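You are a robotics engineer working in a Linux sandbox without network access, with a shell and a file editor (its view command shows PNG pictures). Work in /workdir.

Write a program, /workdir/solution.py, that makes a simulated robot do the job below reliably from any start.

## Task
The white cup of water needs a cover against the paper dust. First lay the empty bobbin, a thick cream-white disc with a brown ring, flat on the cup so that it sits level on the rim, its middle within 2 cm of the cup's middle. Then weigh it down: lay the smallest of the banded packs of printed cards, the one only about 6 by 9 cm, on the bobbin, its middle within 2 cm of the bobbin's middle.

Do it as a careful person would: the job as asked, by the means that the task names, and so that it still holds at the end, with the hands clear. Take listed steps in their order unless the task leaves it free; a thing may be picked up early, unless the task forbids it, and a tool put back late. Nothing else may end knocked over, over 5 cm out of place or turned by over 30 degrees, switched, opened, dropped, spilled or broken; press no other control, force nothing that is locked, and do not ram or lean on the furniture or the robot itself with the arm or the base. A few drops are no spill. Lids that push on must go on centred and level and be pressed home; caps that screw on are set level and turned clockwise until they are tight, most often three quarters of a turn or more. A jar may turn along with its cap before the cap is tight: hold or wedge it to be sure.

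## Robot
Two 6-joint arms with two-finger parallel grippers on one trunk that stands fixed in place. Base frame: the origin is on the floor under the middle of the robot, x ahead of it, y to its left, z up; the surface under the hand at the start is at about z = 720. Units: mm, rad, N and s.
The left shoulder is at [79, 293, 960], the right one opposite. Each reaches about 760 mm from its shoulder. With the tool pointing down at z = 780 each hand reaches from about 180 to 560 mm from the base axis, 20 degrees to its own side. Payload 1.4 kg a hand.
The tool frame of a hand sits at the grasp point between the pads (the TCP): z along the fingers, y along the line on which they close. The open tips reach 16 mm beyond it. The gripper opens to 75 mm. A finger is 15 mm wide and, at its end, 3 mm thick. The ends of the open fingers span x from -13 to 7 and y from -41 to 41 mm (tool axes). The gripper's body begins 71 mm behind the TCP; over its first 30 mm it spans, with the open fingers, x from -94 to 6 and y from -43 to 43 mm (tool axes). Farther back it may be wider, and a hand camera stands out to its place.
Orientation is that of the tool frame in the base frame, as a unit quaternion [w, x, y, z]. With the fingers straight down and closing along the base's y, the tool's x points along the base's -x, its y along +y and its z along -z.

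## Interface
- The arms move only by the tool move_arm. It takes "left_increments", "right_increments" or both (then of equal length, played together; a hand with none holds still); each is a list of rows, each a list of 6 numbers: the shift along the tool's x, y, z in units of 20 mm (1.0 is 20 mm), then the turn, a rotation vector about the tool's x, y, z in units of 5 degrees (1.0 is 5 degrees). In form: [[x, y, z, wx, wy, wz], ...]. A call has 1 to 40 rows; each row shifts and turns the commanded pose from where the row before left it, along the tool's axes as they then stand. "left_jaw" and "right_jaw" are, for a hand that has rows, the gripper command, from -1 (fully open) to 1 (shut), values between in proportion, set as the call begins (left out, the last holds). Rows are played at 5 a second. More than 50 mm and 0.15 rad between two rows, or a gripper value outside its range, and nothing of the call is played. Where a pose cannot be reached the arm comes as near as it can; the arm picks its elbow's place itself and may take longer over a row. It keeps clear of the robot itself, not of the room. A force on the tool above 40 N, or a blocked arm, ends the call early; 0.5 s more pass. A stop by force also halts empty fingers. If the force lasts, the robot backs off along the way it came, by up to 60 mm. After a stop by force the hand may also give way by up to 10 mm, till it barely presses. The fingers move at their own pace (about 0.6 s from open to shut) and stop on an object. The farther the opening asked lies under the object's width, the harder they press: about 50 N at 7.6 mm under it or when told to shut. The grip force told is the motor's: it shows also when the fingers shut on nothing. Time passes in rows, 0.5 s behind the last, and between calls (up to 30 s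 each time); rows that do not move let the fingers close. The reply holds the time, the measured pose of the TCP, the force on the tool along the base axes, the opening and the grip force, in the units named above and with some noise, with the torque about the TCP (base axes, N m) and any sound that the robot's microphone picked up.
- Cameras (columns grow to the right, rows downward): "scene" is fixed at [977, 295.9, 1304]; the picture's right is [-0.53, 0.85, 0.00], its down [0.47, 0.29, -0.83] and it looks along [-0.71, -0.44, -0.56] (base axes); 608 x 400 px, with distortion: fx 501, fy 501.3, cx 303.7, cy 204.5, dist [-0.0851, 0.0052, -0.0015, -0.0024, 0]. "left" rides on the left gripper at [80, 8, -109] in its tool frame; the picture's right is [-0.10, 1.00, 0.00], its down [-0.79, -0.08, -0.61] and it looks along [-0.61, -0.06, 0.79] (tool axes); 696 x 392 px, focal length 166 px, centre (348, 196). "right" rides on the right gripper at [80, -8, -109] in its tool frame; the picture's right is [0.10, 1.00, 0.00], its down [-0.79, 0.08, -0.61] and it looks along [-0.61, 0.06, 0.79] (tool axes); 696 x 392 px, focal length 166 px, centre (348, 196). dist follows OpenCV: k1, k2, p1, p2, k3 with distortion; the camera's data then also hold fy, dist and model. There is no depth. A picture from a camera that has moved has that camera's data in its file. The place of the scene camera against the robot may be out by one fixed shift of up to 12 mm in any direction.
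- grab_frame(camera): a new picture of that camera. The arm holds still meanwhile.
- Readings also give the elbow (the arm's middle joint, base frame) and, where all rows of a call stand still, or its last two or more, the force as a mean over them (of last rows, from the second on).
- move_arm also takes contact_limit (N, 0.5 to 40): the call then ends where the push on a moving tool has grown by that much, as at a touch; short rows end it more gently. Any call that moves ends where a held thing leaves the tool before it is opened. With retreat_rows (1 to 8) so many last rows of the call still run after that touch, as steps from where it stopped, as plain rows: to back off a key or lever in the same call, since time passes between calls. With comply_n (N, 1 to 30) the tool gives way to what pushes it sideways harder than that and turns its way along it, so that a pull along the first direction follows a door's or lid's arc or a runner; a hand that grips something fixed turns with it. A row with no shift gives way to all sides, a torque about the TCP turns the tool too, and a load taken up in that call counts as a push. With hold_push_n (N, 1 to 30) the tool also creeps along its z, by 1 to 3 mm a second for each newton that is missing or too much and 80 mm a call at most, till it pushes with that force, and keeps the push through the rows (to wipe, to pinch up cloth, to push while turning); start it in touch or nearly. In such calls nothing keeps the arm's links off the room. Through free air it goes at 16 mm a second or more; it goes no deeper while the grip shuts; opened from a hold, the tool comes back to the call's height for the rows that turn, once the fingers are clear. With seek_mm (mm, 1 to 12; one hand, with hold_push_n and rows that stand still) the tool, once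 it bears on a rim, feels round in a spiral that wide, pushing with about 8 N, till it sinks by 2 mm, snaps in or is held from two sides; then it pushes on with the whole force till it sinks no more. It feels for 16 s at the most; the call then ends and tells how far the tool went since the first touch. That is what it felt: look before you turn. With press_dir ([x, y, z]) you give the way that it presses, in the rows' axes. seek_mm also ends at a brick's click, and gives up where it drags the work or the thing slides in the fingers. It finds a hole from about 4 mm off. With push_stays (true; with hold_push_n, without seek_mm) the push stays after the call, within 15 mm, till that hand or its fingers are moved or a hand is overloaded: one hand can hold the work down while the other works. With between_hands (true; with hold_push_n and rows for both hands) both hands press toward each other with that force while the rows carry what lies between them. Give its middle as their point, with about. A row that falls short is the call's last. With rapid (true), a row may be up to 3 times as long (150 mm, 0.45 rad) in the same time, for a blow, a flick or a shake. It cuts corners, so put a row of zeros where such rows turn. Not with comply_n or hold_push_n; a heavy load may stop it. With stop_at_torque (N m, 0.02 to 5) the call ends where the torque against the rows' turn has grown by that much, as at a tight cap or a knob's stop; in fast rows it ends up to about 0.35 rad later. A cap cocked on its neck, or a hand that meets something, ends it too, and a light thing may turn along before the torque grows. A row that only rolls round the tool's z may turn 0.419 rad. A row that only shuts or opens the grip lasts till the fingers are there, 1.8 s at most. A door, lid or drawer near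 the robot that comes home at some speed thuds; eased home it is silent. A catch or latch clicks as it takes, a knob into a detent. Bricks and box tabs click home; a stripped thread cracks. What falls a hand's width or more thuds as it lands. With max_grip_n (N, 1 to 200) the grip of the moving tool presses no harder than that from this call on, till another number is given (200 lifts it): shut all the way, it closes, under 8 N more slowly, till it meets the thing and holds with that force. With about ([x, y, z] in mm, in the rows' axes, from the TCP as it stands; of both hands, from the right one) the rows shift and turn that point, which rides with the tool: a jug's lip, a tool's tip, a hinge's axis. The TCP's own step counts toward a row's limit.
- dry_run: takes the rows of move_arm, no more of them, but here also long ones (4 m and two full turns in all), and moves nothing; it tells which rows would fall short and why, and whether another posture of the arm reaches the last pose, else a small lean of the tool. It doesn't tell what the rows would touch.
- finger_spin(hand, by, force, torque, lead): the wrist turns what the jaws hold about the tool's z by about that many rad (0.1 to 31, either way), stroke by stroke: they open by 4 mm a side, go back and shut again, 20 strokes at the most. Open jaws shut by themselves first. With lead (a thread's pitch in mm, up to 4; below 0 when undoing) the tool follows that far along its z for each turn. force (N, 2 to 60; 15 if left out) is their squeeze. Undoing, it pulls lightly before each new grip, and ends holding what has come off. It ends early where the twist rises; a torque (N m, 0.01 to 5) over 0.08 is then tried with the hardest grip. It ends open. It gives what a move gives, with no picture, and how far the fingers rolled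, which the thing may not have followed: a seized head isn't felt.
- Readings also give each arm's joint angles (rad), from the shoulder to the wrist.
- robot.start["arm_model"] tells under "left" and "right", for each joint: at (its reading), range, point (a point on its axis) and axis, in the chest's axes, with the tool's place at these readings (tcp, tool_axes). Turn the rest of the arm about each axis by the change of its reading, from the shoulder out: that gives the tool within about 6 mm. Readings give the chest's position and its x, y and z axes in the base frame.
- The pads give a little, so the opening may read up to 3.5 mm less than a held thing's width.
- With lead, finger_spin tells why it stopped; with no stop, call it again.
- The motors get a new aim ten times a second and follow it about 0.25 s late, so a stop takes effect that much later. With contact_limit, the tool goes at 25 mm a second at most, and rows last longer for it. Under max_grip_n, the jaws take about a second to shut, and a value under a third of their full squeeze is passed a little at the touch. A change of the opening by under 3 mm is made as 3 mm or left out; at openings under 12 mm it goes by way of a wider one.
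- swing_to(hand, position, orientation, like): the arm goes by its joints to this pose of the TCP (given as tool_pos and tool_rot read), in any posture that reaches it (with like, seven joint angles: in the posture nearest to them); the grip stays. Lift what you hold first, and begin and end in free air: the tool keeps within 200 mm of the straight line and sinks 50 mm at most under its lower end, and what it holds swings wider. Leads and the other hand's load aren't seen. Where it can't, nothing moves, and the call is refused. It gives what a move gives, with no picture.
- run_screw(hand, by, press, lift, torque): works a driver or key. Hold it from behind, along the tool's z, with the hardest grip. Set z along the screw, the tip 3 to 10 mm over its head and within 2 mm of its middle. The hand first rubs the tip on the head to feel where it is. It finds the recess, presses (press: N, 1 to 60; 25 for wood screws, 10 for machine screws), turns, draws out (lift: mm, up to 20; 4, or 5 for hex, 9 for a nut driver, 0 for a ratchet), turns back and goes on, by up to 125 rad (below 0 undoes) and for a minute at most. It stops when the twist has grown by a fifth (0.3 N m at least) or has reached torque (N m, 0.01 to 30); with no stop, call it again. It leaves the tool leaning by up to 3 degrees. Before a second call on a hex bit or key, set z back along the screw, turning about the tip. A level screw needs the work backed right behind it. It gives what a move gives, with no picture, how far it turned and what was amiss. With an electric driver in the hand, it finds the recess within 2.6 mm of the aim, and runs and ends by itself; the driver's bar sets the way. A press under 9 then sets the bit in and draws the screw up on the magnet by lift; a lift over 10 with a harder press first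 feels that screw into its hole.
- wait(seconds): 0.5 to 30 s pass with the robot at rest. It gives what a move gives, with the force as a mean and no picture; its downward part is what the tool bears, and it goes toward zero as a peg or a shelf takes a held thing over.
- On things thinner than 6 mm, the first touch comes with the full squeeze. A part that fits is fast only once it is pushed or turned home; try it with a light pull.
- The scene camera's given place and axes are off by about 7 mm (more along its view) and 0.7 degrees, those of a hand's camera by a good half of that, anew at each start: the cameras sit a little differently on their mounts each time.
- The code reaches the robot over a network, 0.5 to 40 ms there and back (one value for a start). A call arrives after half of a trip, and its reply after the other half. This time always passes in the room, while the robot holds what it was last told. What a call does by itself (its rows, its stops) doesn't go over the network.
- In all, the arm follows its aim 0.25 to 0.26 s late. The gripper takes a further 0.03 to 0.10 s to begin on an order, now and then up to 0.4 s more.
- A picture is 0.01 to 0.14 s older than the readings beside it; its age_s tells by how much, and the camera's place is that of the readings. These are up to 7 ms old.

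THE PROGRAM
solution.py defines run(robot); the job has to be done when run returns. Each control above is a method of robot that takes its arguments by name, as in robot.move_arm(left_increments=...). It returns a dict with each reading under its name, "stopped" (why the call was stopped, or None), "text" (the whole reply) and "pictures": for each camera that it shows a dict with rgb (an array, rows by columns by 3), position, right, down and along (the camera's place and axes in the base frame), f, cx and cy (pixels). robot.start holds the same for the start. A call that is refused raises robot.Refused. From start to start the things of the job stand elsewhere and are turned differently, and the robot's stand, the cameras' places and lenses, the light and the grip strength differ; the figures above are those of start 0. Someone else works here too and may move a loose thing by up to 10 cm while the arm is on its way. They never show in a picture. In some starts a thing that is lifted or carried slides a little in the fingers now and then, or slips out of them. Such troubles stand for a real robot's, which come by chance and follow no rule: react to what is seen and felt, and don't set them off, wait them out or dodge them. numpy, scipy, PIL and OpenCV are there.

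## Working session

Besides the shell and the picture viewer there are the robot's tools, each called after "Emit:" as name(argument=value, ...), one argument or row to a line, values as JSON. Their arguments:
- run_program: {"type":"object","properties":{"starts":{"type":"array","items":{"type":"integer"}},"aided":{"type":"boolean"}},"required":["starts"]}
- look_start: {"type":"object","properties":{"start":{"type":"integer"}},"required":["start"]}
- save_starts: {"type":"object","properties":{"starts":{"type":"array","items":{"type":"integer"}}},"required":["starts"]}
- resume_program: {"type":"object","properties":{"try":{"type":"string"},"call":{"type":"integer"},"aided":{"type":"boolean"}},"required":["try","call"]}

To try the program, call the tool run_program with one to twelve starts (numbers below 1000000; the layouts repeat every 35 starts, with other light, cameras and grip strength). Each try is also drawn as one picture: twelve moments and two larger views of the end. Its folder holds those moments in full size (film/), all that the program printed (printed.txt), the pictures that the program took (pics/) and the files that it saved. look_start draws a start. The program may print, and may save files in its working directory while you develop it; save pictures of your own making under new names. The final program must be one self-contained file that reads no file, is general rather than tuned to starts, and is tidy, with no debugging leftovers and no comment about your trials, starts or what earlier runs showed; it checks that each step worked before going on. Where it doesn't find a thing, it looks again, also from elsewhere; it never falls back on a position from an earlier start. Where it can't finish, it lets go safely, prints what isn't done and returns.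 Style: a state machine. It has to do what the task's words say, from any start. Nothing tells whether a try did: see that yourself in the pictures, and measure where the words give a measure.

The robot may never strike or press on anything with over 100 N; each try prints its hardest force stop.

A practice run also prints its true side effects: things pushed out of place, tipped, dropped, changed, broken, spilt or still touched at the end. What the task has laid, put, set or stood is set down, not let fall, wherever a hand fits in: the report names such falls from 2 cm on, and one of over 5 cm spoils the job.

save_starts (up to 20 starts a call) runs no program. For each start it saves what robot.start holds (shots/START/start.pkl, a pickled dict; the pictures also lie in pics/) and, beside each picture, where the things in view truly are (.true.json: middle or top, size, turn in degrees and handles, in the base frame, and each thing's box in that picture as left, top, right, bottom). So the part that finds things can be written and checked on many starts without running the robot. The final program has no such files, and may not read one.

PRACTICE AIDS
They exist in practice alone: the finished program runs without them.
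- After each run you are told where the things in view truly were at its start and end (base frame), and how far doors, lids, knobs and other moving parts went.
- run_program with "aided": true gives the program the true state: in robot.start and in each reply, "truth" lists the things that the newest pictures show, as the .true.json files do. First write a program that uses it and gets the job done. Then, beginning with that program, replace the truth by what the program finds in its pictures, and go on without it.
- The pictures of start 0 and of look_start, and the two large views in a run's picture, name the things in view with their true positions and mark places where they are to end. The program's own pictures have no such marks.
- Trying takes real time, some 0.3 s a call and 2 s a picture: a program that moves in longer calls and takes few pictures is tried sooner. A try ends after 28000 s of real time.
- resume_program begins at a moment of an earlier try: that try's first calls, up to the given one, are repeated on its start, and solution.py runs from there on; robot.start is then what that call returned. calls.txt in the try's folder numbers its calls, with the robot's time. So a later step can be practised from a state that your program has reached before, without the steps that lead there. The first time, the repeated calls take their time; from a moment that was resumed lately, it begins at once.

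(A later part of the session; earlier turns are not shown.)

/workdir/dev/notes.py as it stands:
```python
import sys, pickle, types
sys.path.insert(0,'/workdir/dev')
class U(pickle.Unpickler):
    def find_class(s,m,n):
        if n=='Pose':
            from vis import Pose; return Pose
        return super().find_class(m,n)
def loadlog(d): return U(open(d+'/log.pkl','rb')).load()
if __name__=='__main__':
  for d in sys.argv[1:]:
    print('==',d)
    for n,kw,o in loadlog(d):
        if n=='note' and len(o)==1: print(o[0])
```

```bash
cd /workdir && python3 dev/notes.py runs/005_start22 | grep -v "truth wetting" | cut -c1-200
```

```text
== runs/005_start22
   truth empty bobbin [385.0, -166.0, 733.0] 0 -161.0
   truth small banded card pack [430.0, -8.0, 735.0] 0 -138.0
scene bobbin 0.88 [ 384.9 -152.5  733. ]
scene cup 0.73 [ 530.6 -237.9  757.5]
scene pack 0.73 [429.6   4.2 735. ]
plan right 24.413147256084184 33.0 133.52325565728597
fingers 0.9015230788240468 [-4.5  1.4 -2. ]
find bobbin 0.84 [ 383.6 -157.   741.3] d [-1.3 -4.5  8.3] tilt [-2.9  2.2  0. ] twist [ 1.5  3.2 -1. ]
settle 1 [0.5 0.5 1.4] lag [1.9 0.8 4.4]
find bobbin 0.78 [ 383.2 -159.7  741.5] d [-0.4 -2.7  0.3] tilt [-0.3  0.1  0. ] twist [ 1.6  3.4 -1.1]
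settle 1 [1.5 0.3 3.2] lag [ 0.7 -0.1  1.2]
settle 2 [ 0.8 -0.   0.2] lag [1.2 0.1 3.4]
find bobbin 0.68 [ 384.4 -159.3  740.9] d [ 1.3  0.5 -0.7] tilt [ 0.1  0.  -0. ] twist [ 1.6  3.4 -1. ]
settle 0 [ 2.1 -0.1 -1.5] lag [1.2 0.1 3.4]
settle 4 [ 0.3 -0.2 -0.1] lag [-3.8 -3.3 -4.7]
find bobbin 0.64 [ 385. -157.  742.] d [0.6 2.2 1.1] tilt [-0.1 -0.2  0. ] twist [ 1.6  3.4 -1. ]
before grip [-2.1  1.5  0.1]
grip 69.1 11.4
held bobbin 0.63 [ 5.3 -0.2 14.1] d [ 2.9 -1.7 -0.1] tilt [ 0.2 -0.7  0. ]
   truth empty bobbin [387.0, -168.0, 733.0] 0 -164.0
   truth small banded card pack [430.0, -8.0, 735.0] 0 -138.0
   truth small upright carton [580.0, 730.0, 820.0] 0 -110.0
grip 69.1 11.8
held bobbin 0.66 [ 5.4 -0.2 13.8] d [ 0.1 -0.1 -0.3] tilt [ 0.4 -1.5  0. ]
   truth empty bobbin [382.0, -170.0, 758.0] 1 -164.0
   truth small banded card pack [430.0, -8.0, 735.0] 0 -138.0
   truth small upright carton [580.0, 730.0, 820.0] 0 -110.0
settle 1 [-0.2 -0.3 -0.4] lag [-1.   1.1  2.2]
held bobbin 0.61 [ 5.2  0.  13.7] d [-0.1  0.3 -0.1] tilt [-1.3  0.6  0. ]
find cup 0.83 [ 529.3 -250.7  770.8] d [-0.  -8.3  5. ] tilt [ 0.2 -0.1  0. ] twist [ 1.4  3.2 -0.9]
   truth empty bobbin [528.0, -244.0, 862.0] 1 179.0
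   truth small banded card pack [430.0, -8.0, 735.0] 0 -138.0
   truth small upright carton [580.0, 730.0, 820.0] 0 -110.0
settle 2 [1.1 0.4 1.5] lag [0.7 0.7 5.4]
held bobbin 0.64 [ 5.5 -0.1 13.4] d [ 0.3 -0.1 -0.3] tilt [ 0.3 -0.5  0. ]
find cup 0.72 [ 529.  -251.7  770.1] d [-0.3 -1.  -0.7] tilt [ 0.1  0.  -0. ] twist [ 1.4  3.2 -0.9]
   truth empty bobbin [527.0, -253.0, 840.0] 1 179.0
   truth small banded card pack [430.0, -8.0, 735.0] 0 -138.0
   truth small upright carton [580.0, 730.0, 820.0] 0 -110.0
settle 1 [ 0.5  0.7 -1. ] lag [ 0.3 -0.1  6.4]
held bobbin 0.65 [ 5.5 -0.1 13.5] d [ 0.  -0.1  0.1] tilt [ 0.4  0.  -0. ]
find cup 0.65 [ 529.2 -252.   769.9] d [ 0.2 -0.3 -0.2] tilt [ 0.2  0.2 -0. ] twist [ 1.4  3.2 -0.9]
   truth empty bobbin [527.0, -254.0, 823.0] 1 179.0
   truth small banded card pack [430.0, -8.0, 735.0] 0 -138.0
   truth small upright carton [580.0, 730.0, 820.0] 0 -110.0
settle 5 [1.6 0.1 2.3] lag [-4.  -0.2 -6.3]
   truth empty bobbin [526.0, -253.0, 814.0] 1 179.0
   truth small banded card pack [430.0, -8.0, 735.0] 0 -138.0
   truth small upright carton [580.0, 730.0, 820.0] 0 -110.0
down gap 3.2 lag [-4.  -0.1 -4.5] [-0.5, 1.3, -1.1]
down gap 3.1 lag [-3.9 -0.  -2.6] [-2.0, -0.1, -0.5]
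down gap 3.1 lag [-3.3  0.7 -0.6] [-3.6, -0.1, 0.4]
down gap 3.7 lag [-1.3  0.9  2. ] [-2.1, -0.2, 0.8]
down gap 3.8 lag [-0.3  1.1  4.1] [-0.2, 0.3, 1.4]
down gap 2.4 lag [0.5 0.6 4.7] [-1.2, 0.4, 1.7]
down gap 1.3 lag [1.4 0.5 5.6] [-0.2, 0.1, 1.8]
   truth empty bobbin [532.0, -253.0, 813.0] 1 179.0
   truth small banded card pack [430.0, -8.0, 735.0] 0 -138.0
   truth small upright carton [580.0, 730.0, 820.0] 0 -110.0
open 75.1 [3.5 0.7 1.3]
held bobbin 0.66 [ 8.2 -0.2 17.2] d [ 2.7 -0.1  3.7] tilt [-0.4 -0.3  0. ]
   truth empty bobbin [532.0, -253.0, 808.0] 0 179.0
   truth small banded card pack [430.0, -8.0, 735.0] 0 -138.0
   truth small upright carton [580.0, 730.0, 820.0] 0 -110.0
   truth empty bobbin [532.0, -253.0, 808.0] 0 179.0
   truth small banded card pack [430.0, -8.0, 735.0] 0 -138.0
   truth small upright carton [580.0, 730.0, 820.0] 0 -110.0
scene bobbin 0.80 [ 531.5 -238.7  808. ]
scene pack 0.74 [429.6   4.2 735. ]
plan right 41.63327711749381 33.0 123.51523794531414
find pack 0.89 [425.7   4.6 746.5] d [-2.6  4.9  3.2] tilt [-1.   0.7  0. ] twist [ 1.7  4.4 -1.1]
settle 1 [-0.6 -0.2  0.9] lag [3.  1.8 5. ]
find pack 0.23 [456.4 -20.8 713.2] d [ 30.7 -25.4 -33.3] tilt [ 0.  -0.1  0. ] twist [ 1.7  4.4 -1.1]
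STOP stopped in row 2 (right hand): the force on the tool passed its limit at 40 N (the readings are from after the stop); the commanded pose is now the measured one []
STOP stopped in row 3 (right hand): the force on the tool passed its limit at 43 N (the readings are from after the stop); the commanded pose is now the measured one []
settle 5 [ -2.4  -8.1 -19.7] lag [0. 0. 0.]
find pack 0.29 [430.7 -12.7 705.7] d [-25.7   8.1  -7.5] tilt [ 0.2 -1.   0. ] twist [ 1.7  4.4 -1.1]
before grip [29.3 11.  19.9]
grip 0.0 43.6
held pack 0.16 [34.  17.2 29.7] d [ 2.4  6.3 -1. ] tilt [ 0.1  1.8 -0. ]
   truth empty bobbin [532.0, -253.0, 808.0] 0 179.0
   truth small banded card pack [414.0, -77.0, 735.0] 0 -141.0
   truth small upright carton [580.0, 730.0, 820.0] 0 -110.0
grip 0.0 44.0
held pack 0.35 [35.7  8.6 36.5] d [ 1.7 -8.6  6.8] tilt [ 0.8  2.1 -0. ]
   truth empty bobbin [532.0, -253.0, 808.0] 0 179.0
   truth small banded card pack [414.0, -77.0, 735.0] 0 -141.0
   truth small upright carton [580.0, 730.0, 820.0] 0 -110.0
settle 1 [-0.5 -0.2 -0.2] lag [-1.5  0.6 -2.3]
held pack 0.04 [35.5  2.4 37.3] d [-0.2 -6.2  0.9] tilt [ 0.3 -1.1  0. ]
find bobbin 0.78 [ 530.5 -254.2  818.7] d [  3.  -15.9  -0.7] tilt [-0.6 -0.5  0. ] twist [ 2.2  4.  -1.5]
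   truth empty bobbin [532.0, -253.0, 808.0] 0 179.0
   truth small banded card pack [414.0, -77.0, 735.0] 0 -141.0
   truth small upright carton [580.0, 730.0, 820.0] 0 -110.0
settle 2 [0.5 0.3 1.2] lag [-0.8 -0.4 -0.1]
held pack 0.06 [32.1  1.5 35.7] d [-3.5 -0.9 -1.6] tilt [ 0.4  0.  -0. ]
find bobbin 0.71 [ 530.5 -254.1  819.7] d [-0.1  0.1  0.9] tilt [-0.1  0.1  0. ] twist [ 2.2  4.  -1.5]
   truth empty bobbin [532.0, -253.0, 808.0] 0 179.0
   truth small banded card pack [414.0, -77.0, 735.0] 0 -141.0
   truth small upright carton [580.0, 730.0, 820.0] 0 -110.0
settle 5 [0.4 0.8 3. ] lag [  0.4  -0.9 -11.2]
held pack 0.08 [36.1  2.8 36.7] d [4.  1.3 1. ] tilt [-3.5  0.7  0. ]
find bobbin 0.80 [ 530.9 -253.6  821.1] d [0.4 0.5 1.4] tilt [-0.1  0.   0. ] twist [ 2.2  4.  -1.5]
   truth empty bobbin [532.0, -253.0, 808.0] 0 179.0
   truth small banded card pack [414.0, -77.0, 735.0] 0 -141.0
   truth small upright carton [580.0, 730.0, 820.0] 0 -110.0
settle 3 [-1.3  0.  -1.2] lag [1.1 0.4 0.3]
   truth empty bobbin [532.0, -253.0, 808.0] 0 179.0
   truth small banded card pack [414.0, -77.0, 735.0] 0 -141.0
   truth small upright carton [580.0, 730.0, 820.0] 0 -110.0
down gap 6.1 lag [2.5 0.7 2.2] [0.0, 0.2, 2.4]
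down gap 3.3 lag [2.6 1.1 1.4] [-0.2, 0.3, 1.5]
down gap 2.9 lag [2.8 1.2 3. ] [-0.8, 0.1, 1.7]
down gap 1.6 lag [3.9 0.7 3.7] [0.8, -0.2, 2.5]
down gap -0.8 lag [3.  0.4 3.3] [-0.1, 0.8, 1.1]
down gap -3.8 lag [1.6 0.5 2.3] [-0.4, 0.1, 2.1]
down gap -5.8 lag [2.  0.7 2.3] [-0.6, 0.2, 0.9]
   truth empty bobbin [532.0, -253.0, 808.0] 0 179.0
   truth small banded card pack [414.0, -77.0, 735.0] 0 -141.0
   truth small upright carton [580.0, 730.0, 820.0] 0 -110.0
open 74.8 [ 2.3 -0.2 -5.6]
held pack 0.09 [38.1 -1.6 37.2] d [ 2.  -4.4  0.5] tilt [-0.3  2.3  0. ]
   truth empty bobbin [532.0, -253.0, 808.0] 0 179.0
   truth small banded card pack [414.0, -77.0, 735.0] 0 -141.0
   truth small upright carton [580.0, 730.0, 820.0] 0 -110.0
   truth empty bobbin [532.0, -253.0, 808.0] 0 179.0
   truth small banded card pack [414.0, -77.0, 735.0] 0 -141.0
   truth small upright carton [580.0, 730.0, 820.0] 0 -110.0
scene pack 0.38 [ 289.1 -107.5  836. ]
```

View /workdir/runs/005_start22/film.png

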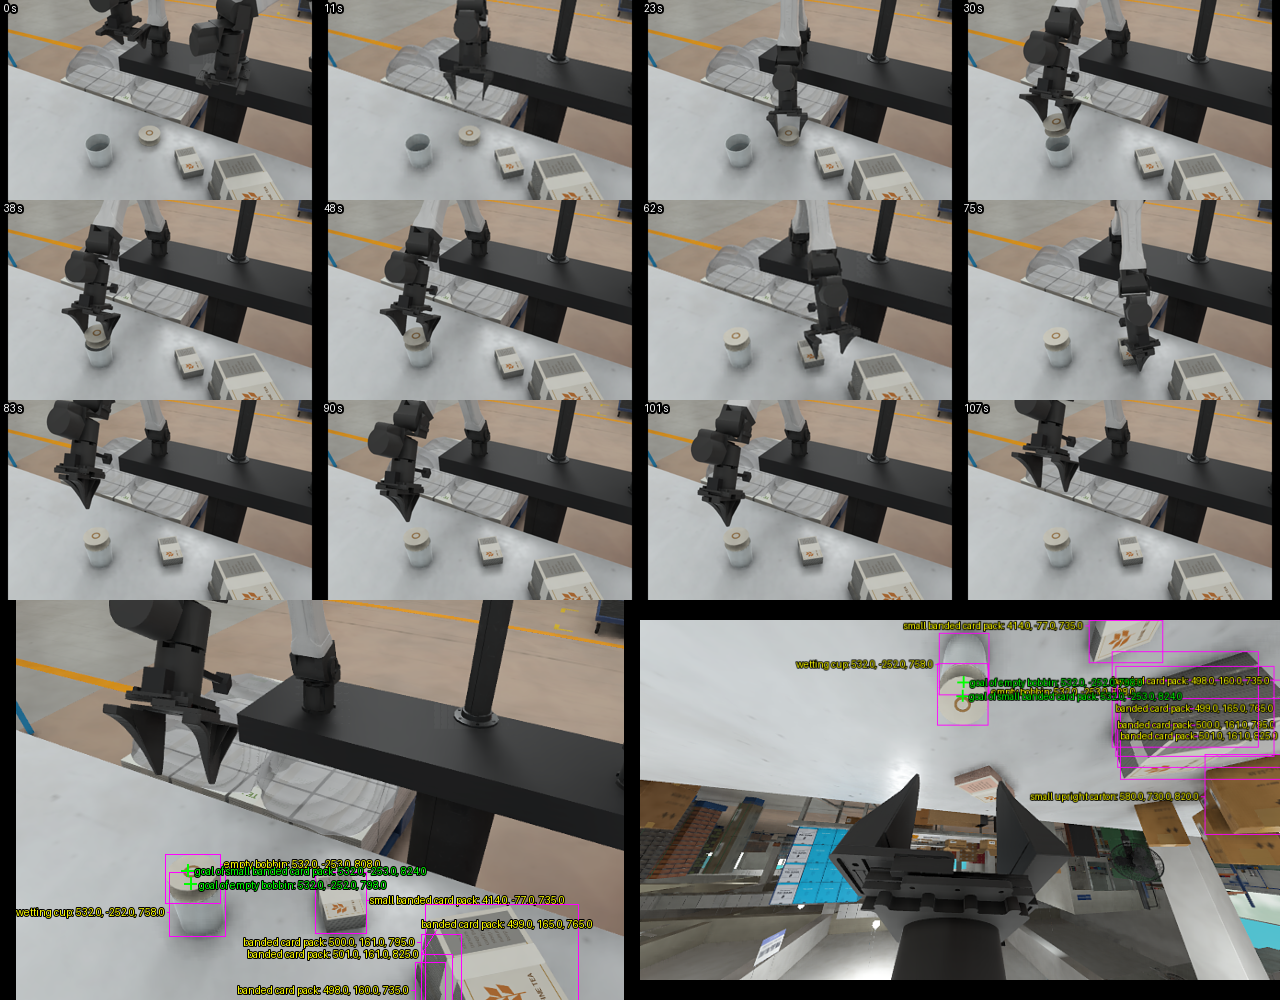

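```bash
cd /workdir && ls -la . dev runs && cat dev/vis.py
```

```text
.:
total 60
drwxr-xr-x  8 agent agent  4096 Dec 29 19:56 .
drwxr-xr-x 22 root  root   4096 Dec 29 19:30 ..
drwxr-xr-x  2 agent agent  4096 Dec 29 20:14 dev
drwxr-xr-x  2 agent agent  4096 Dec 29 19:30 pics
drwxr-xr-x  7 agent agent  4096 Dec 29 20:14 runs
drwxr-xr-x 42 agent agent  4096 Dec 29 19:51 shots
-rw-r--r--  1 agent agent 24917 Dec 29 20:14 solution.py
drwxr-xr-x  3 agent agent  4096 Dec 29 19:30 start0
drwxr-xr-x  2 agent agent  4096 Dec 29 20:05 view

dev:
total 108
drwxr-xr-x 2 agent agent  4096 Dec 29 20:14 .
drwxr-xr-x 8 agent agent  4096 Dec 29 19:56 ..
-rw-r--r-- 1 agent agent  2016 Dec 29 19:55 exp_head.py
-rw-r--r-- 1 agent agent   699 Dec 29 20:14 foot.py
-rw-r--r-- 1 agent agent  2426 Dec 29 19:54 kin.py
-rw-r--r-- 1 agent agent   309 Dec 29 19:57 mk.py
-rw-r--r-- 1 agent agent   481 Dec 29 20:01 mk2.py
-rw-r--r-- 1 agent agent   424 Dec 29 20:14 notes.py
-rw-r--r-- 1 agent agent  1647 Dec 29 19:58 ov.py
-rw-r--r-- 1 agent agent  8549 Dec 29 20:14 proto.py
-rw-r--r-- 1 agent agent   661 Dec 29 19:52 sheet.py
-rw-r--r-- 1 agent agent   823 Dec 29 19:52 summ.py
-rw-r--r-- 1 agent agent  1168 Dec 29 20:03 t1.py
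-rw-r--r-- 1 agent agent  2940 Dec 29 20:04 t2.py
-rw-r--r-- 1 agent agent  3793 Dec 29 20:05 t3.py
-rw-r--r-- 1 agent agent  1379 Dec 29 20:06 t4.py
-rw-r--r-- 1 agent agent  1628 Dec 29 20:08 t5.py
-rw-r--r-- 1 agent agent   962 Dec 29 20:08 t6.py
-rw-r--r-- 1 agent agent   752 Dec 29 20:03 util.py
-rw-r--r-- 1 agent agent 15669 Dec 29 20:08 vis.py
-rw-r--r-- 1 agent agent   562 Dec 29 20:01 z2.py
-rw-r--r-- 1 agent agent   610 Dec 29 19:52 zoom.py

runs:
total 28
drwxr-xr-x 7 agent agent 4096 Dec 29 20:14 .
drwxr-xr-x 8 agent agent 4096 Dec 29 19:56 ..
drwxr-xr-x 4 agent agent 4096 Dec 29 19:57 003_start0
drwxr-xr-x 4 agent agent 4096 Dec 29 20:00 004_start19
drwxr-xr-x 4 agent agent 4096 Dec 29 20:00 004_start22
drwxr-xr-x 4 agent agent 4096 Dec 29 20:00 004_start32
drwxr-xr-x 4 agent agent 4096 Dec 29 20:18 005_start22
import cv2
import numpy as np
from scipy.spatial.transform import Rotation

UP = np.array([0.0, 0.0, 1.0])


def turn(vector):
    return cv2.Rodrigues(np.asarray(vector, float))[0]


def turn_of(matrix):
    return Rotation.from_matrix(matrix).as_rotvec()


def unit(v):
    return v / (np.linalg.norm(v, axis=-1, keepdims=True) + 1e-12)


class Pose:
    def __init__(self, p, R=None):
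        self.p = np.array(p, float)
        self.R = np.eye(3) if R is None else np.array(R, float)

    def __matmul__(self, other):
        return Pose(self.p + self.R @ other.p, self.R @ other.R)

    def inverse(self):
        return Pose(-self.R.T @ self.p, self.R.T)

    def apply(self, points):
        return points @ self.R.T + self.p

    def local(self, points):
        return (points - self.p) @ self.R

    def moved(self, shift, spin=(0, 0, 0)):
        return Pose(self.p + shift, turn(spin) @ self.R)


# kinds of edge
DARK, CREAM, BROWN, ANY = range(4)


def prism(radius, low, high, sides=20):
    a = np.arange(sides) * 2 * np.pi / sides
    normals = np.vstack([np.c_[np.cos(a), np.sin(a), 0 * a], UP, -UP])
    return normals, np.r_[np.full(sides, radius), high, -low]


def block(half):
    return np.vstack([np.eye(3), -np.eye(3)]), np.r_[half, half]


def blocked(solid, eye, points):
    normals, offsets = solid
    room = offsets - normals @ eye
    rate = (points - eye) @ normals.T
    rate = np.where(np.abs(rate) < 1e-9, 1e-9, rate)
    reach = room / rate
    enter = np.where(rate < 0, reach, 0.0).max(1)
    leave = np.where(rate > 0, reach, 1.0).min(1)
    return np.maximum(enter, 0.0) < np.minimum(leave, 1.0)


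def circle(radius, z, count, kind, inward=1.0):
    a = (np.arange(count) + 0.5) * 2 * np.pi / count
    out = np.c_[np.cos(a), np.sin(a), 0 * a]
    return np.c_[out * radius + UP * z, np.cross(UP, out), -out * inward, np.full(count, kind)]


def line(a, b, inward, kind, spacing=3.0):
    a, b = np.array(a, float), np.array(b, float)
    count = max(2, int(np.linalg.norm(b - a) / spacing))
    t = (np.arange(count)[:, None] + 0.5) / count
    return np.c_[a + t * (b - a), np.tile(np.r_[unit(b - a), inward, kind], (count, 1))]


def flanks(radius, low, high, eye, kind, taper=0.0):
    bearing = np.arctan2(eye[1], eye[0])
    spread = np.arccos(min(1.0, (radius + taper * (eye[2] - high)) / max(np.hypot(eye[0], eye[1]), 1e-6)))
    rows = []
    for a in (bearing - spread, bearing + spread):
        out = np.array([np.cos(a), np.sin(a), 0.0])
        rows.append(line(out * (radius - taper * (high - low)) + UP * low, out * radius + UP * high, -out, kind))
    return np.vstack(rows)


class Bobbin:
    name = "bobbin"
    radius, half, flange, core, ring = 36.0, 13.0, 2.0, 13.2, (7.7, 12.0)
    def __init__(s):
        s.solids = [prism(s.radius - 0.8, s.half - s.flange, s.half - 0.1), prism(s.radius - 0.8, -s.half + 0.1, s.flange - s.half-0.1),
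                  prism(s.core - 0.5, 1 - s.half, s.half - 1)]

    def edges(self, eye):
        side = 1.0 if eye[2] >= 0 else -1.0
        top = side * self.half
        inner = self.half - self.flange
        near = circle(self.radius, top, 64, CREAM)
        foot = circle(self.radius, -top, 64, CREAM)
        foot = foot[np.einsum("ij,ij->i", eye - foot[:, :3], foot[:, 6:9]) < 0]
        root = circle(self.core, -side * inner, 24, DARK)
        return np.vstack([near, foot, root, flanks(self.core, -inner, inner, eye, DARK),
                          circle(self.ring[1], top, 28, BROWN), circle(self.ring[0], top, 20, BROWN, -1.0)])


class Cup:
    name = "cup"
    radius, foot, half, bore = 36.3, 32.5, 37.5, 34.3
    taper = (radius - foot) / (2 * half)
    def __init__(s):
        s.solids = []

    def edges(self, eye):
        rim = circle(self.bore, self.half, 72, DARK)
        water = circle(self.bore - self.taper * self.half, 0.0, 48, DARK)
        if eye[2] < self.half + 5:
            rim, water = rim[:0], water[:0]
        crossing = water[:, :2] + (eye[:2] - water[:, :2]) * self.half / max(eye[2], 1.0)
        water = water[np.linalg.norm(crossing, axis=1) < self.bore - 2]
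        return np.vstack([rim, water, flanks(self.radius, 8 - self.half, self.half, eye, ANY, self.taper)])


class Fingers:
    name='fingers'
    inner = np.array([(4.0, 16.0), (-4.5, 15.8), (-10.0, 10.5), (-19.0, 0.0), (-33.0, -20.0)])
    outer = np.array([(2.5, 11.0), (4.3, 3.0), (6.0, -5.0), (9.0, -16.0), (13.0, -27.0), (19.0, -42.0)])
    solids = []
    gap = 38.1
    def edges(self, eye):
        rows = []
        for s in (1.0, -1.0):
            for (x0, z0), (x1, z1) in zip(self.inner, self.inner[1:]):
                rows.append(line((x0, s * self.gap, z0), (x1, s * self.gap, z1), (0, s, 0), DARK, 1.5))
            for (y0, z0), (y1, z1) in zip(self.outer, self.outer[1:]):
                rows.append(line((6, s * (self.gap + y0), z0), (6, s * (self.gap + y1), z1), (0, -s, 0), DARK, 1.5))
        return np.vstack(rows)


class Pack:
    name = "pack"
    band = 14.5
    panel = (14.5, 40.6, 26.4)
    def __init__(s, half=(45.0, 30.0, 15.0), print_=True):
        s.size = np.array(half); s.half = half[2]
        s.solids = [block(s.size - 0.3)]; s.print_ = print_

    def edges(self, eye):
        axes = np.eye(3)
        rows = []
        faces = [(i, s) for i in range(3) for s in (1.0, -1.0)]
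        seen = {f: f[1] * eye[f[0]] > self.size[f[0]] + 0.03 * np.linalg.norm(eye) for f in faces}
        for f in faces:
            if not seen[f]:
                continue
            for g in faces:
                if g[0] == f[0]:
                    continue
                if f == (2, 1.0):
                    if seen[g]:
                        continue
                    kind = CREAM
                elif seen[g] and g != (2, 1.0):
                    continue
                else:
                    kind = DARK
                k = 3 - f[0] - g[0]
                middle = (axes[f[0]] * f[1] + axes[g[0]] * g[1]) * self.size
                run = axes[k] * (self.size[k] - 1.0)
                row = line(middle - run, middle + run, -axes[g[0]] * g[1], kind)
                if k == 0:
                    row[np.abs(row[:, 0]) < self.band, 9] = ANY
                rows.append(row)
            if f[0] == 1 and self.print_:
                for s in (1.0, -1.0):
                    y = f[1] * self.size[1]
                    rows.append(line((s * self.band, y, 2 - self.half), (s * self.band, y, self.half - 2), axes[0] * s, DARK))
        if seen[2, 1.0] and self.print_:
            a, b, w = self.panel
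            z = self.half
            rows += [line((a, -w, z), (a, w, z), axes[0], DARK), line((b, -w, z), (b, w, z), -axes[0], DARK),
                     line((a, w, z), (b, w, z), -axes[1], DARK), line((a, -w, z), (b, -w, z), axes[1], DARK)]
        return np.vstack(rows)


class View:
    def __init__(self, picture, pose=None):
        self.f = np.array([picture["f"], picture.get("fy", picture["f"])])
        self.centre = np.array([picture["cx"], picture["cy"]]) - 0.5
        self.dist = picture.get("dist")
        self.pose = pose or Pose(picture["position"], Rotation.from_matrix(np.c_[picture["right"], picture["down"], picture["along"]]).as_matrix())
        self.rgb = np.asarray(picture["rgb"], np.float32)
        rgb = self.rgb
        light = rgb.mean(2)
        pale = (light > np.percentile(light, 55)) & (rgb.max(2) - rgb.min(2) < 0.22 * light)
        rgb = rgb / np.median(rgb[pale] if pale.any() else rgb.reshape(-1, 3), axis=0).astype(np.float32)
        self.light = rgb.mean(2)
        self.warm = rgb[..., 0] - rgb[..., 2]
        self.slopes = np.dstack([cv2.Sobel(cv2.GaussianBlur(channel, (0, 0), blur), cv2.CV_32F, dx, 1 - dx, ksize=1) / 2
                                 for channel, blur in ((self.light, 0.7), (self.warm, 1.0)) for dx in (1, 0)])
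        self.size = np.array(light.shape[::-1])
        self.screens = []
        self._maps = {}

    def project(self, points):
        c = self.pose.local(points)
        xy = c[..., :2] / np.maximum(c[..., 2:], 1e-3)
        if self.dist is not None:
            k1, k2, p1, p2, k3 = self.dist
            x, y = xy[..., 0], xy[..., 1]
            r2 = np.minimum(x * x + y * y, 2.0)
            gain = 1 + r2 * (k1 + r2 * (k2 + r2 * k3))
            xy = np.stack([x * gain + 2 * p1 * x * y + p2 * (r2 + 2 * x * x), y * gain + p1 * (r2 + 2 * y * y) + 2 * p2 * x * y], -1)
        return xy * self.f + self.centre

    def ray(self, pixel):
        xy = (np.asarray(pixel, float) - self.centre) / self.f
        for _ in range(0 if self.dist is None else 6):
            xy = xy + (pixel - self.project(self.pose.apply(np.r_[xy, 1.0] * 100))) / self.f
        return unit(self.pose.R @ np.r_[xy, 1.0])

    def inside(self, pixels, margin=3):
        return ((pixels >= margin) & (pixels <= self.size - 1 - margin)).all(-1)

    def outline(self, shape, pose, clip=True):
        """Visible edge samples: body points, pixels, picture normals, kinds."""
        eye = pose.local(self.pose.p)
        rows = shape.edges(eye)
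        for solid in shape.solids:
            rows = rows[~blocked(solid, eye, rows[:, :3])]
        world = pose.apply(rows[:, :3])
        keep = np.ones(len(rows), bool)
        for solid, place in self.screens:
            keep &= ~blocked(solid, place.local(self.pose.p), place.local(world))
        pixels = self.project(world)
        along = unit(self.project(world + rows[:, 3:6] @ pose.R.T * 0.2) - pixels)
        normals = along[:, ::-1] * [1.0, -1.0]
        inward = self.project(world + rows[:, 6:9] @ pose.R.T * 0.2) - pixels
        normals *= np.where((normals * inward).sum(1) < 0, -1.0, 1.0)[:, None]
        if clip:
            keep &= self.inside(pixels)
        return rows[keep, :3], pixels[keep], normals[keep], rows[keep, 9].astype(int)

    def sample(self, image, pixels):
        pixels = pixels.astype(np.float32)
        return cv2.remap(image, pixels[..., 0], pixels[..., 1], cv2.INTER_LINEAR, borderMode=cv2.BORDER_REPLICATE)

    def votes(self, kind, octant):
        if (kind, octant) not in self._maps:
            a = octant * np.pi / 8
            normal = np.array([np.cos(a), np.sin(a)], np.float32)
            score = likeness(self.slopes, normal, kind)[1].astype(np.float32)
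            score = cv2.GaussianBlur(cv2.dilate(score, np.ones((3, 3))), (0, 0), 0.8)
            self._maps[kind, octant] = np.pad(score, PAD)
        return self._maps[kind, octant]


PAD = 100


def likeness(slopes, normals, kinds):
    """Edge strength across the normals, and a score up to 1 that also asks for the right direction."""
    nx, ny = normals[..., 0], normals[..., 1]
    dl, dw = slopes[..., 0] * nx + slopes[..., 1] * ny, slopes[..., 2] * nx + slopes[..., 3] * ny
    tl, tw = slopes[..., 1] * nx - slopes[..., 0] * ny, slopes[..., 3] * nx - slopes[..., 2] * ny
    strength = np.choose(kinds, [-dl, 0.7 * np.abs(dl) + 1.5 * dw, 0.7 * (dw - dl), np.abs(dl)])
    strength = np.maximum(strength, 0.0)
    return strength, strength ** 2 / (strength ** 2 + 6 * (tl ** 2 + 0.5 * tw ** 2) + 0.012 ** 2)


def slide(view, shape, pose, reach):
    """Best shift of the shape's outline in the picture: (score, pose)."""
    _, pixels, normals, kinds = view.outline(shape, pose, clip=False)
    keep = view.inside(pixels, reach + 1 - PAD)
    if keep.sum() < 20:
        return 0.0, pose
    pixels, normals, kinds = pixels[keep], normals[keep], kinds[keep]
    octants = np.round(np.arctan2(normals[:, 1], normals[:, 0]) * 8 / np.pi).astype(int) % 16
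    total = np.zeros((2 * reach + 1,) * 2, np.float32)
    for (u, v), octant, kind in zip(np.round(pixels).astype(int) + PAD - reach, octants, kinds):
        total += view.votes(kind, octant)[v:v + 2 * reach + 1, u:u + 2 * reach + 1]
    dv, du = np.unravel_index(total.argmax(), total.shape)
    middle = view.project(pose.p)
    depth = view.pose.local(pose.p)[2]
    ray = view.ray(middle + [du - reach, dv - reach])
    return total.max() / len(pixels), Pose(view.pose.p + ray * depth / (ray @ view.pose.R[:, 2]), pose.R)


def measure(view, shape, pose, reach):
    """For each visible edge sample: body point, normal, where the edge lies along it, and its score."""
    points, pixels, normals, kinds = view.outline(shape, pose)
    if not len(points):
        return points, normals, np.zeros(0), np.zeros(0)
    steps = np.arange(-reach - 0.5, reach + 0.51, 0.5)
    probes = pixels[:, None] + normals[:, None] * steps[:, None]
    along = normals[:, None, ::-1] * [1.0, -1.0]
    slopes = sum(view.sample(view.slopes, probes + along * k) for k in (-1, 0, 1)) / 3
    strength, score = likeness(slopes, normals[:, None], kinds[:, None])
    a, b, c = strength[:, :-2], strength[:, 1:-1], strength[:, 2:]
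    merit = np.where((b >= a) & (b > c), score[:, 1:-1] * b ** 0.3 * np.exp(-0.5 * (steps[1:-1] / reach) ** 2), 0.0)
    i, best = np.arange(len(points)), merit.argmax(1)
    a, b, c = a[i, best], b[i, best], c[i, best]
    offset = steps[best + 1] + 0.25 * np.clip((a - c) / np.minimum(a - 2 * b + c, -1e-9), -1, 1)
    return points, normals, (pixels * normals).sum(1) + offset, np.where(merit[i, best] > 0, score[i, best + 1], 0.0)


def refine(view, parts, pose, prior, spread, reaches=(4, 3, 2, 2, 1.5, 1.5)):
    """parts: list of (shape, pose in group). Returns pose, quality, covariance"""
    information = np.diag(1.0 / np.asarray(spread, float) ** 2)
    for reach in reaches:
        ms = []
        for shape, place in parts:
            m = measure(view, shape, pose @ place, reach)
            ms.append((place.apply(m[0]),) + m[1:])
        points, normals, target, score = [np.concatenate(x) for x in zip(*ms)]
        if len(points) < 10:
            return pose, 0.0, np.linalg.inv(information)
        for _ in range(3):
            world = pose.apply(points)
            pixels = view.project(world)
            miss = target - (pixels * normals).sum(1)
            pull = np.stack([((view.project(world + axis * 0.1) - pixels) * normals).sum(1) / 0.1 for axis in np.eye(3)], 1)
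            jacobian = np.c_[pull, np.cross(world - pose.p, pull)]
            weight = score / (1 + (miss / (0.3 * reach)) ** 2) ** 2 / 0.7 ** 2
            normal = jacobian.T @ (jacobian * weight[:, None]) + information
            away = np.r_[pose.p - prior.p, turn_of(pose.R @ prior.R.T)]
            step = np.linalg.solve(normal, jacobian.T @ (weight * miss) - information @ away)
            pose = pose.moved(step[:3], step[3:])
    return pose, float(np.mean(score * np.exp(-0.5 * (miss / 0.8) ** 2))), np.linalg.inv(normal)


TABLE = 720.0


def onto_level(view, pose, z):
    ray = pose.p - view.pose.p
    return Pose(view.pose.p + ray * (z - view.pose.p[2]) / ray[2], pose.R)


def search(view, shape, z, yaws, spacing=70.0, keep=6):
    found = []
    for x in np.arange(200.0, 880.0, spacing):
        for y in np.arange(-630.0, 631.0, spacing):
            spot = np.array([x, y, z])
            depth = view.pose.local(spot)[2]
            if depth < 100 or not view.inside(view.project(spot), -10):
                continue
            reach = int(0.6 * spacing * view.f[0] / depth) + 1
            for yaw in yaws:
                score, pose = slide(view, shape, Pose(spot, turn(UP * yaw)), min(reach, 45))
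                found.append((score, onto_level(view, pose, z)))
    found.sort(key=lambda f: -f[0])
    out = []
    for score, pose in found:
        if all(np.linalg.norm(pose.p - o[1].p) > 15 or np.linalg.norm(turn_of(pose.R @ o[1].R.T)) > 0.4 for o in out):
            out.append((score, pose))
            if len(out) == keep:
                break
    return out
```

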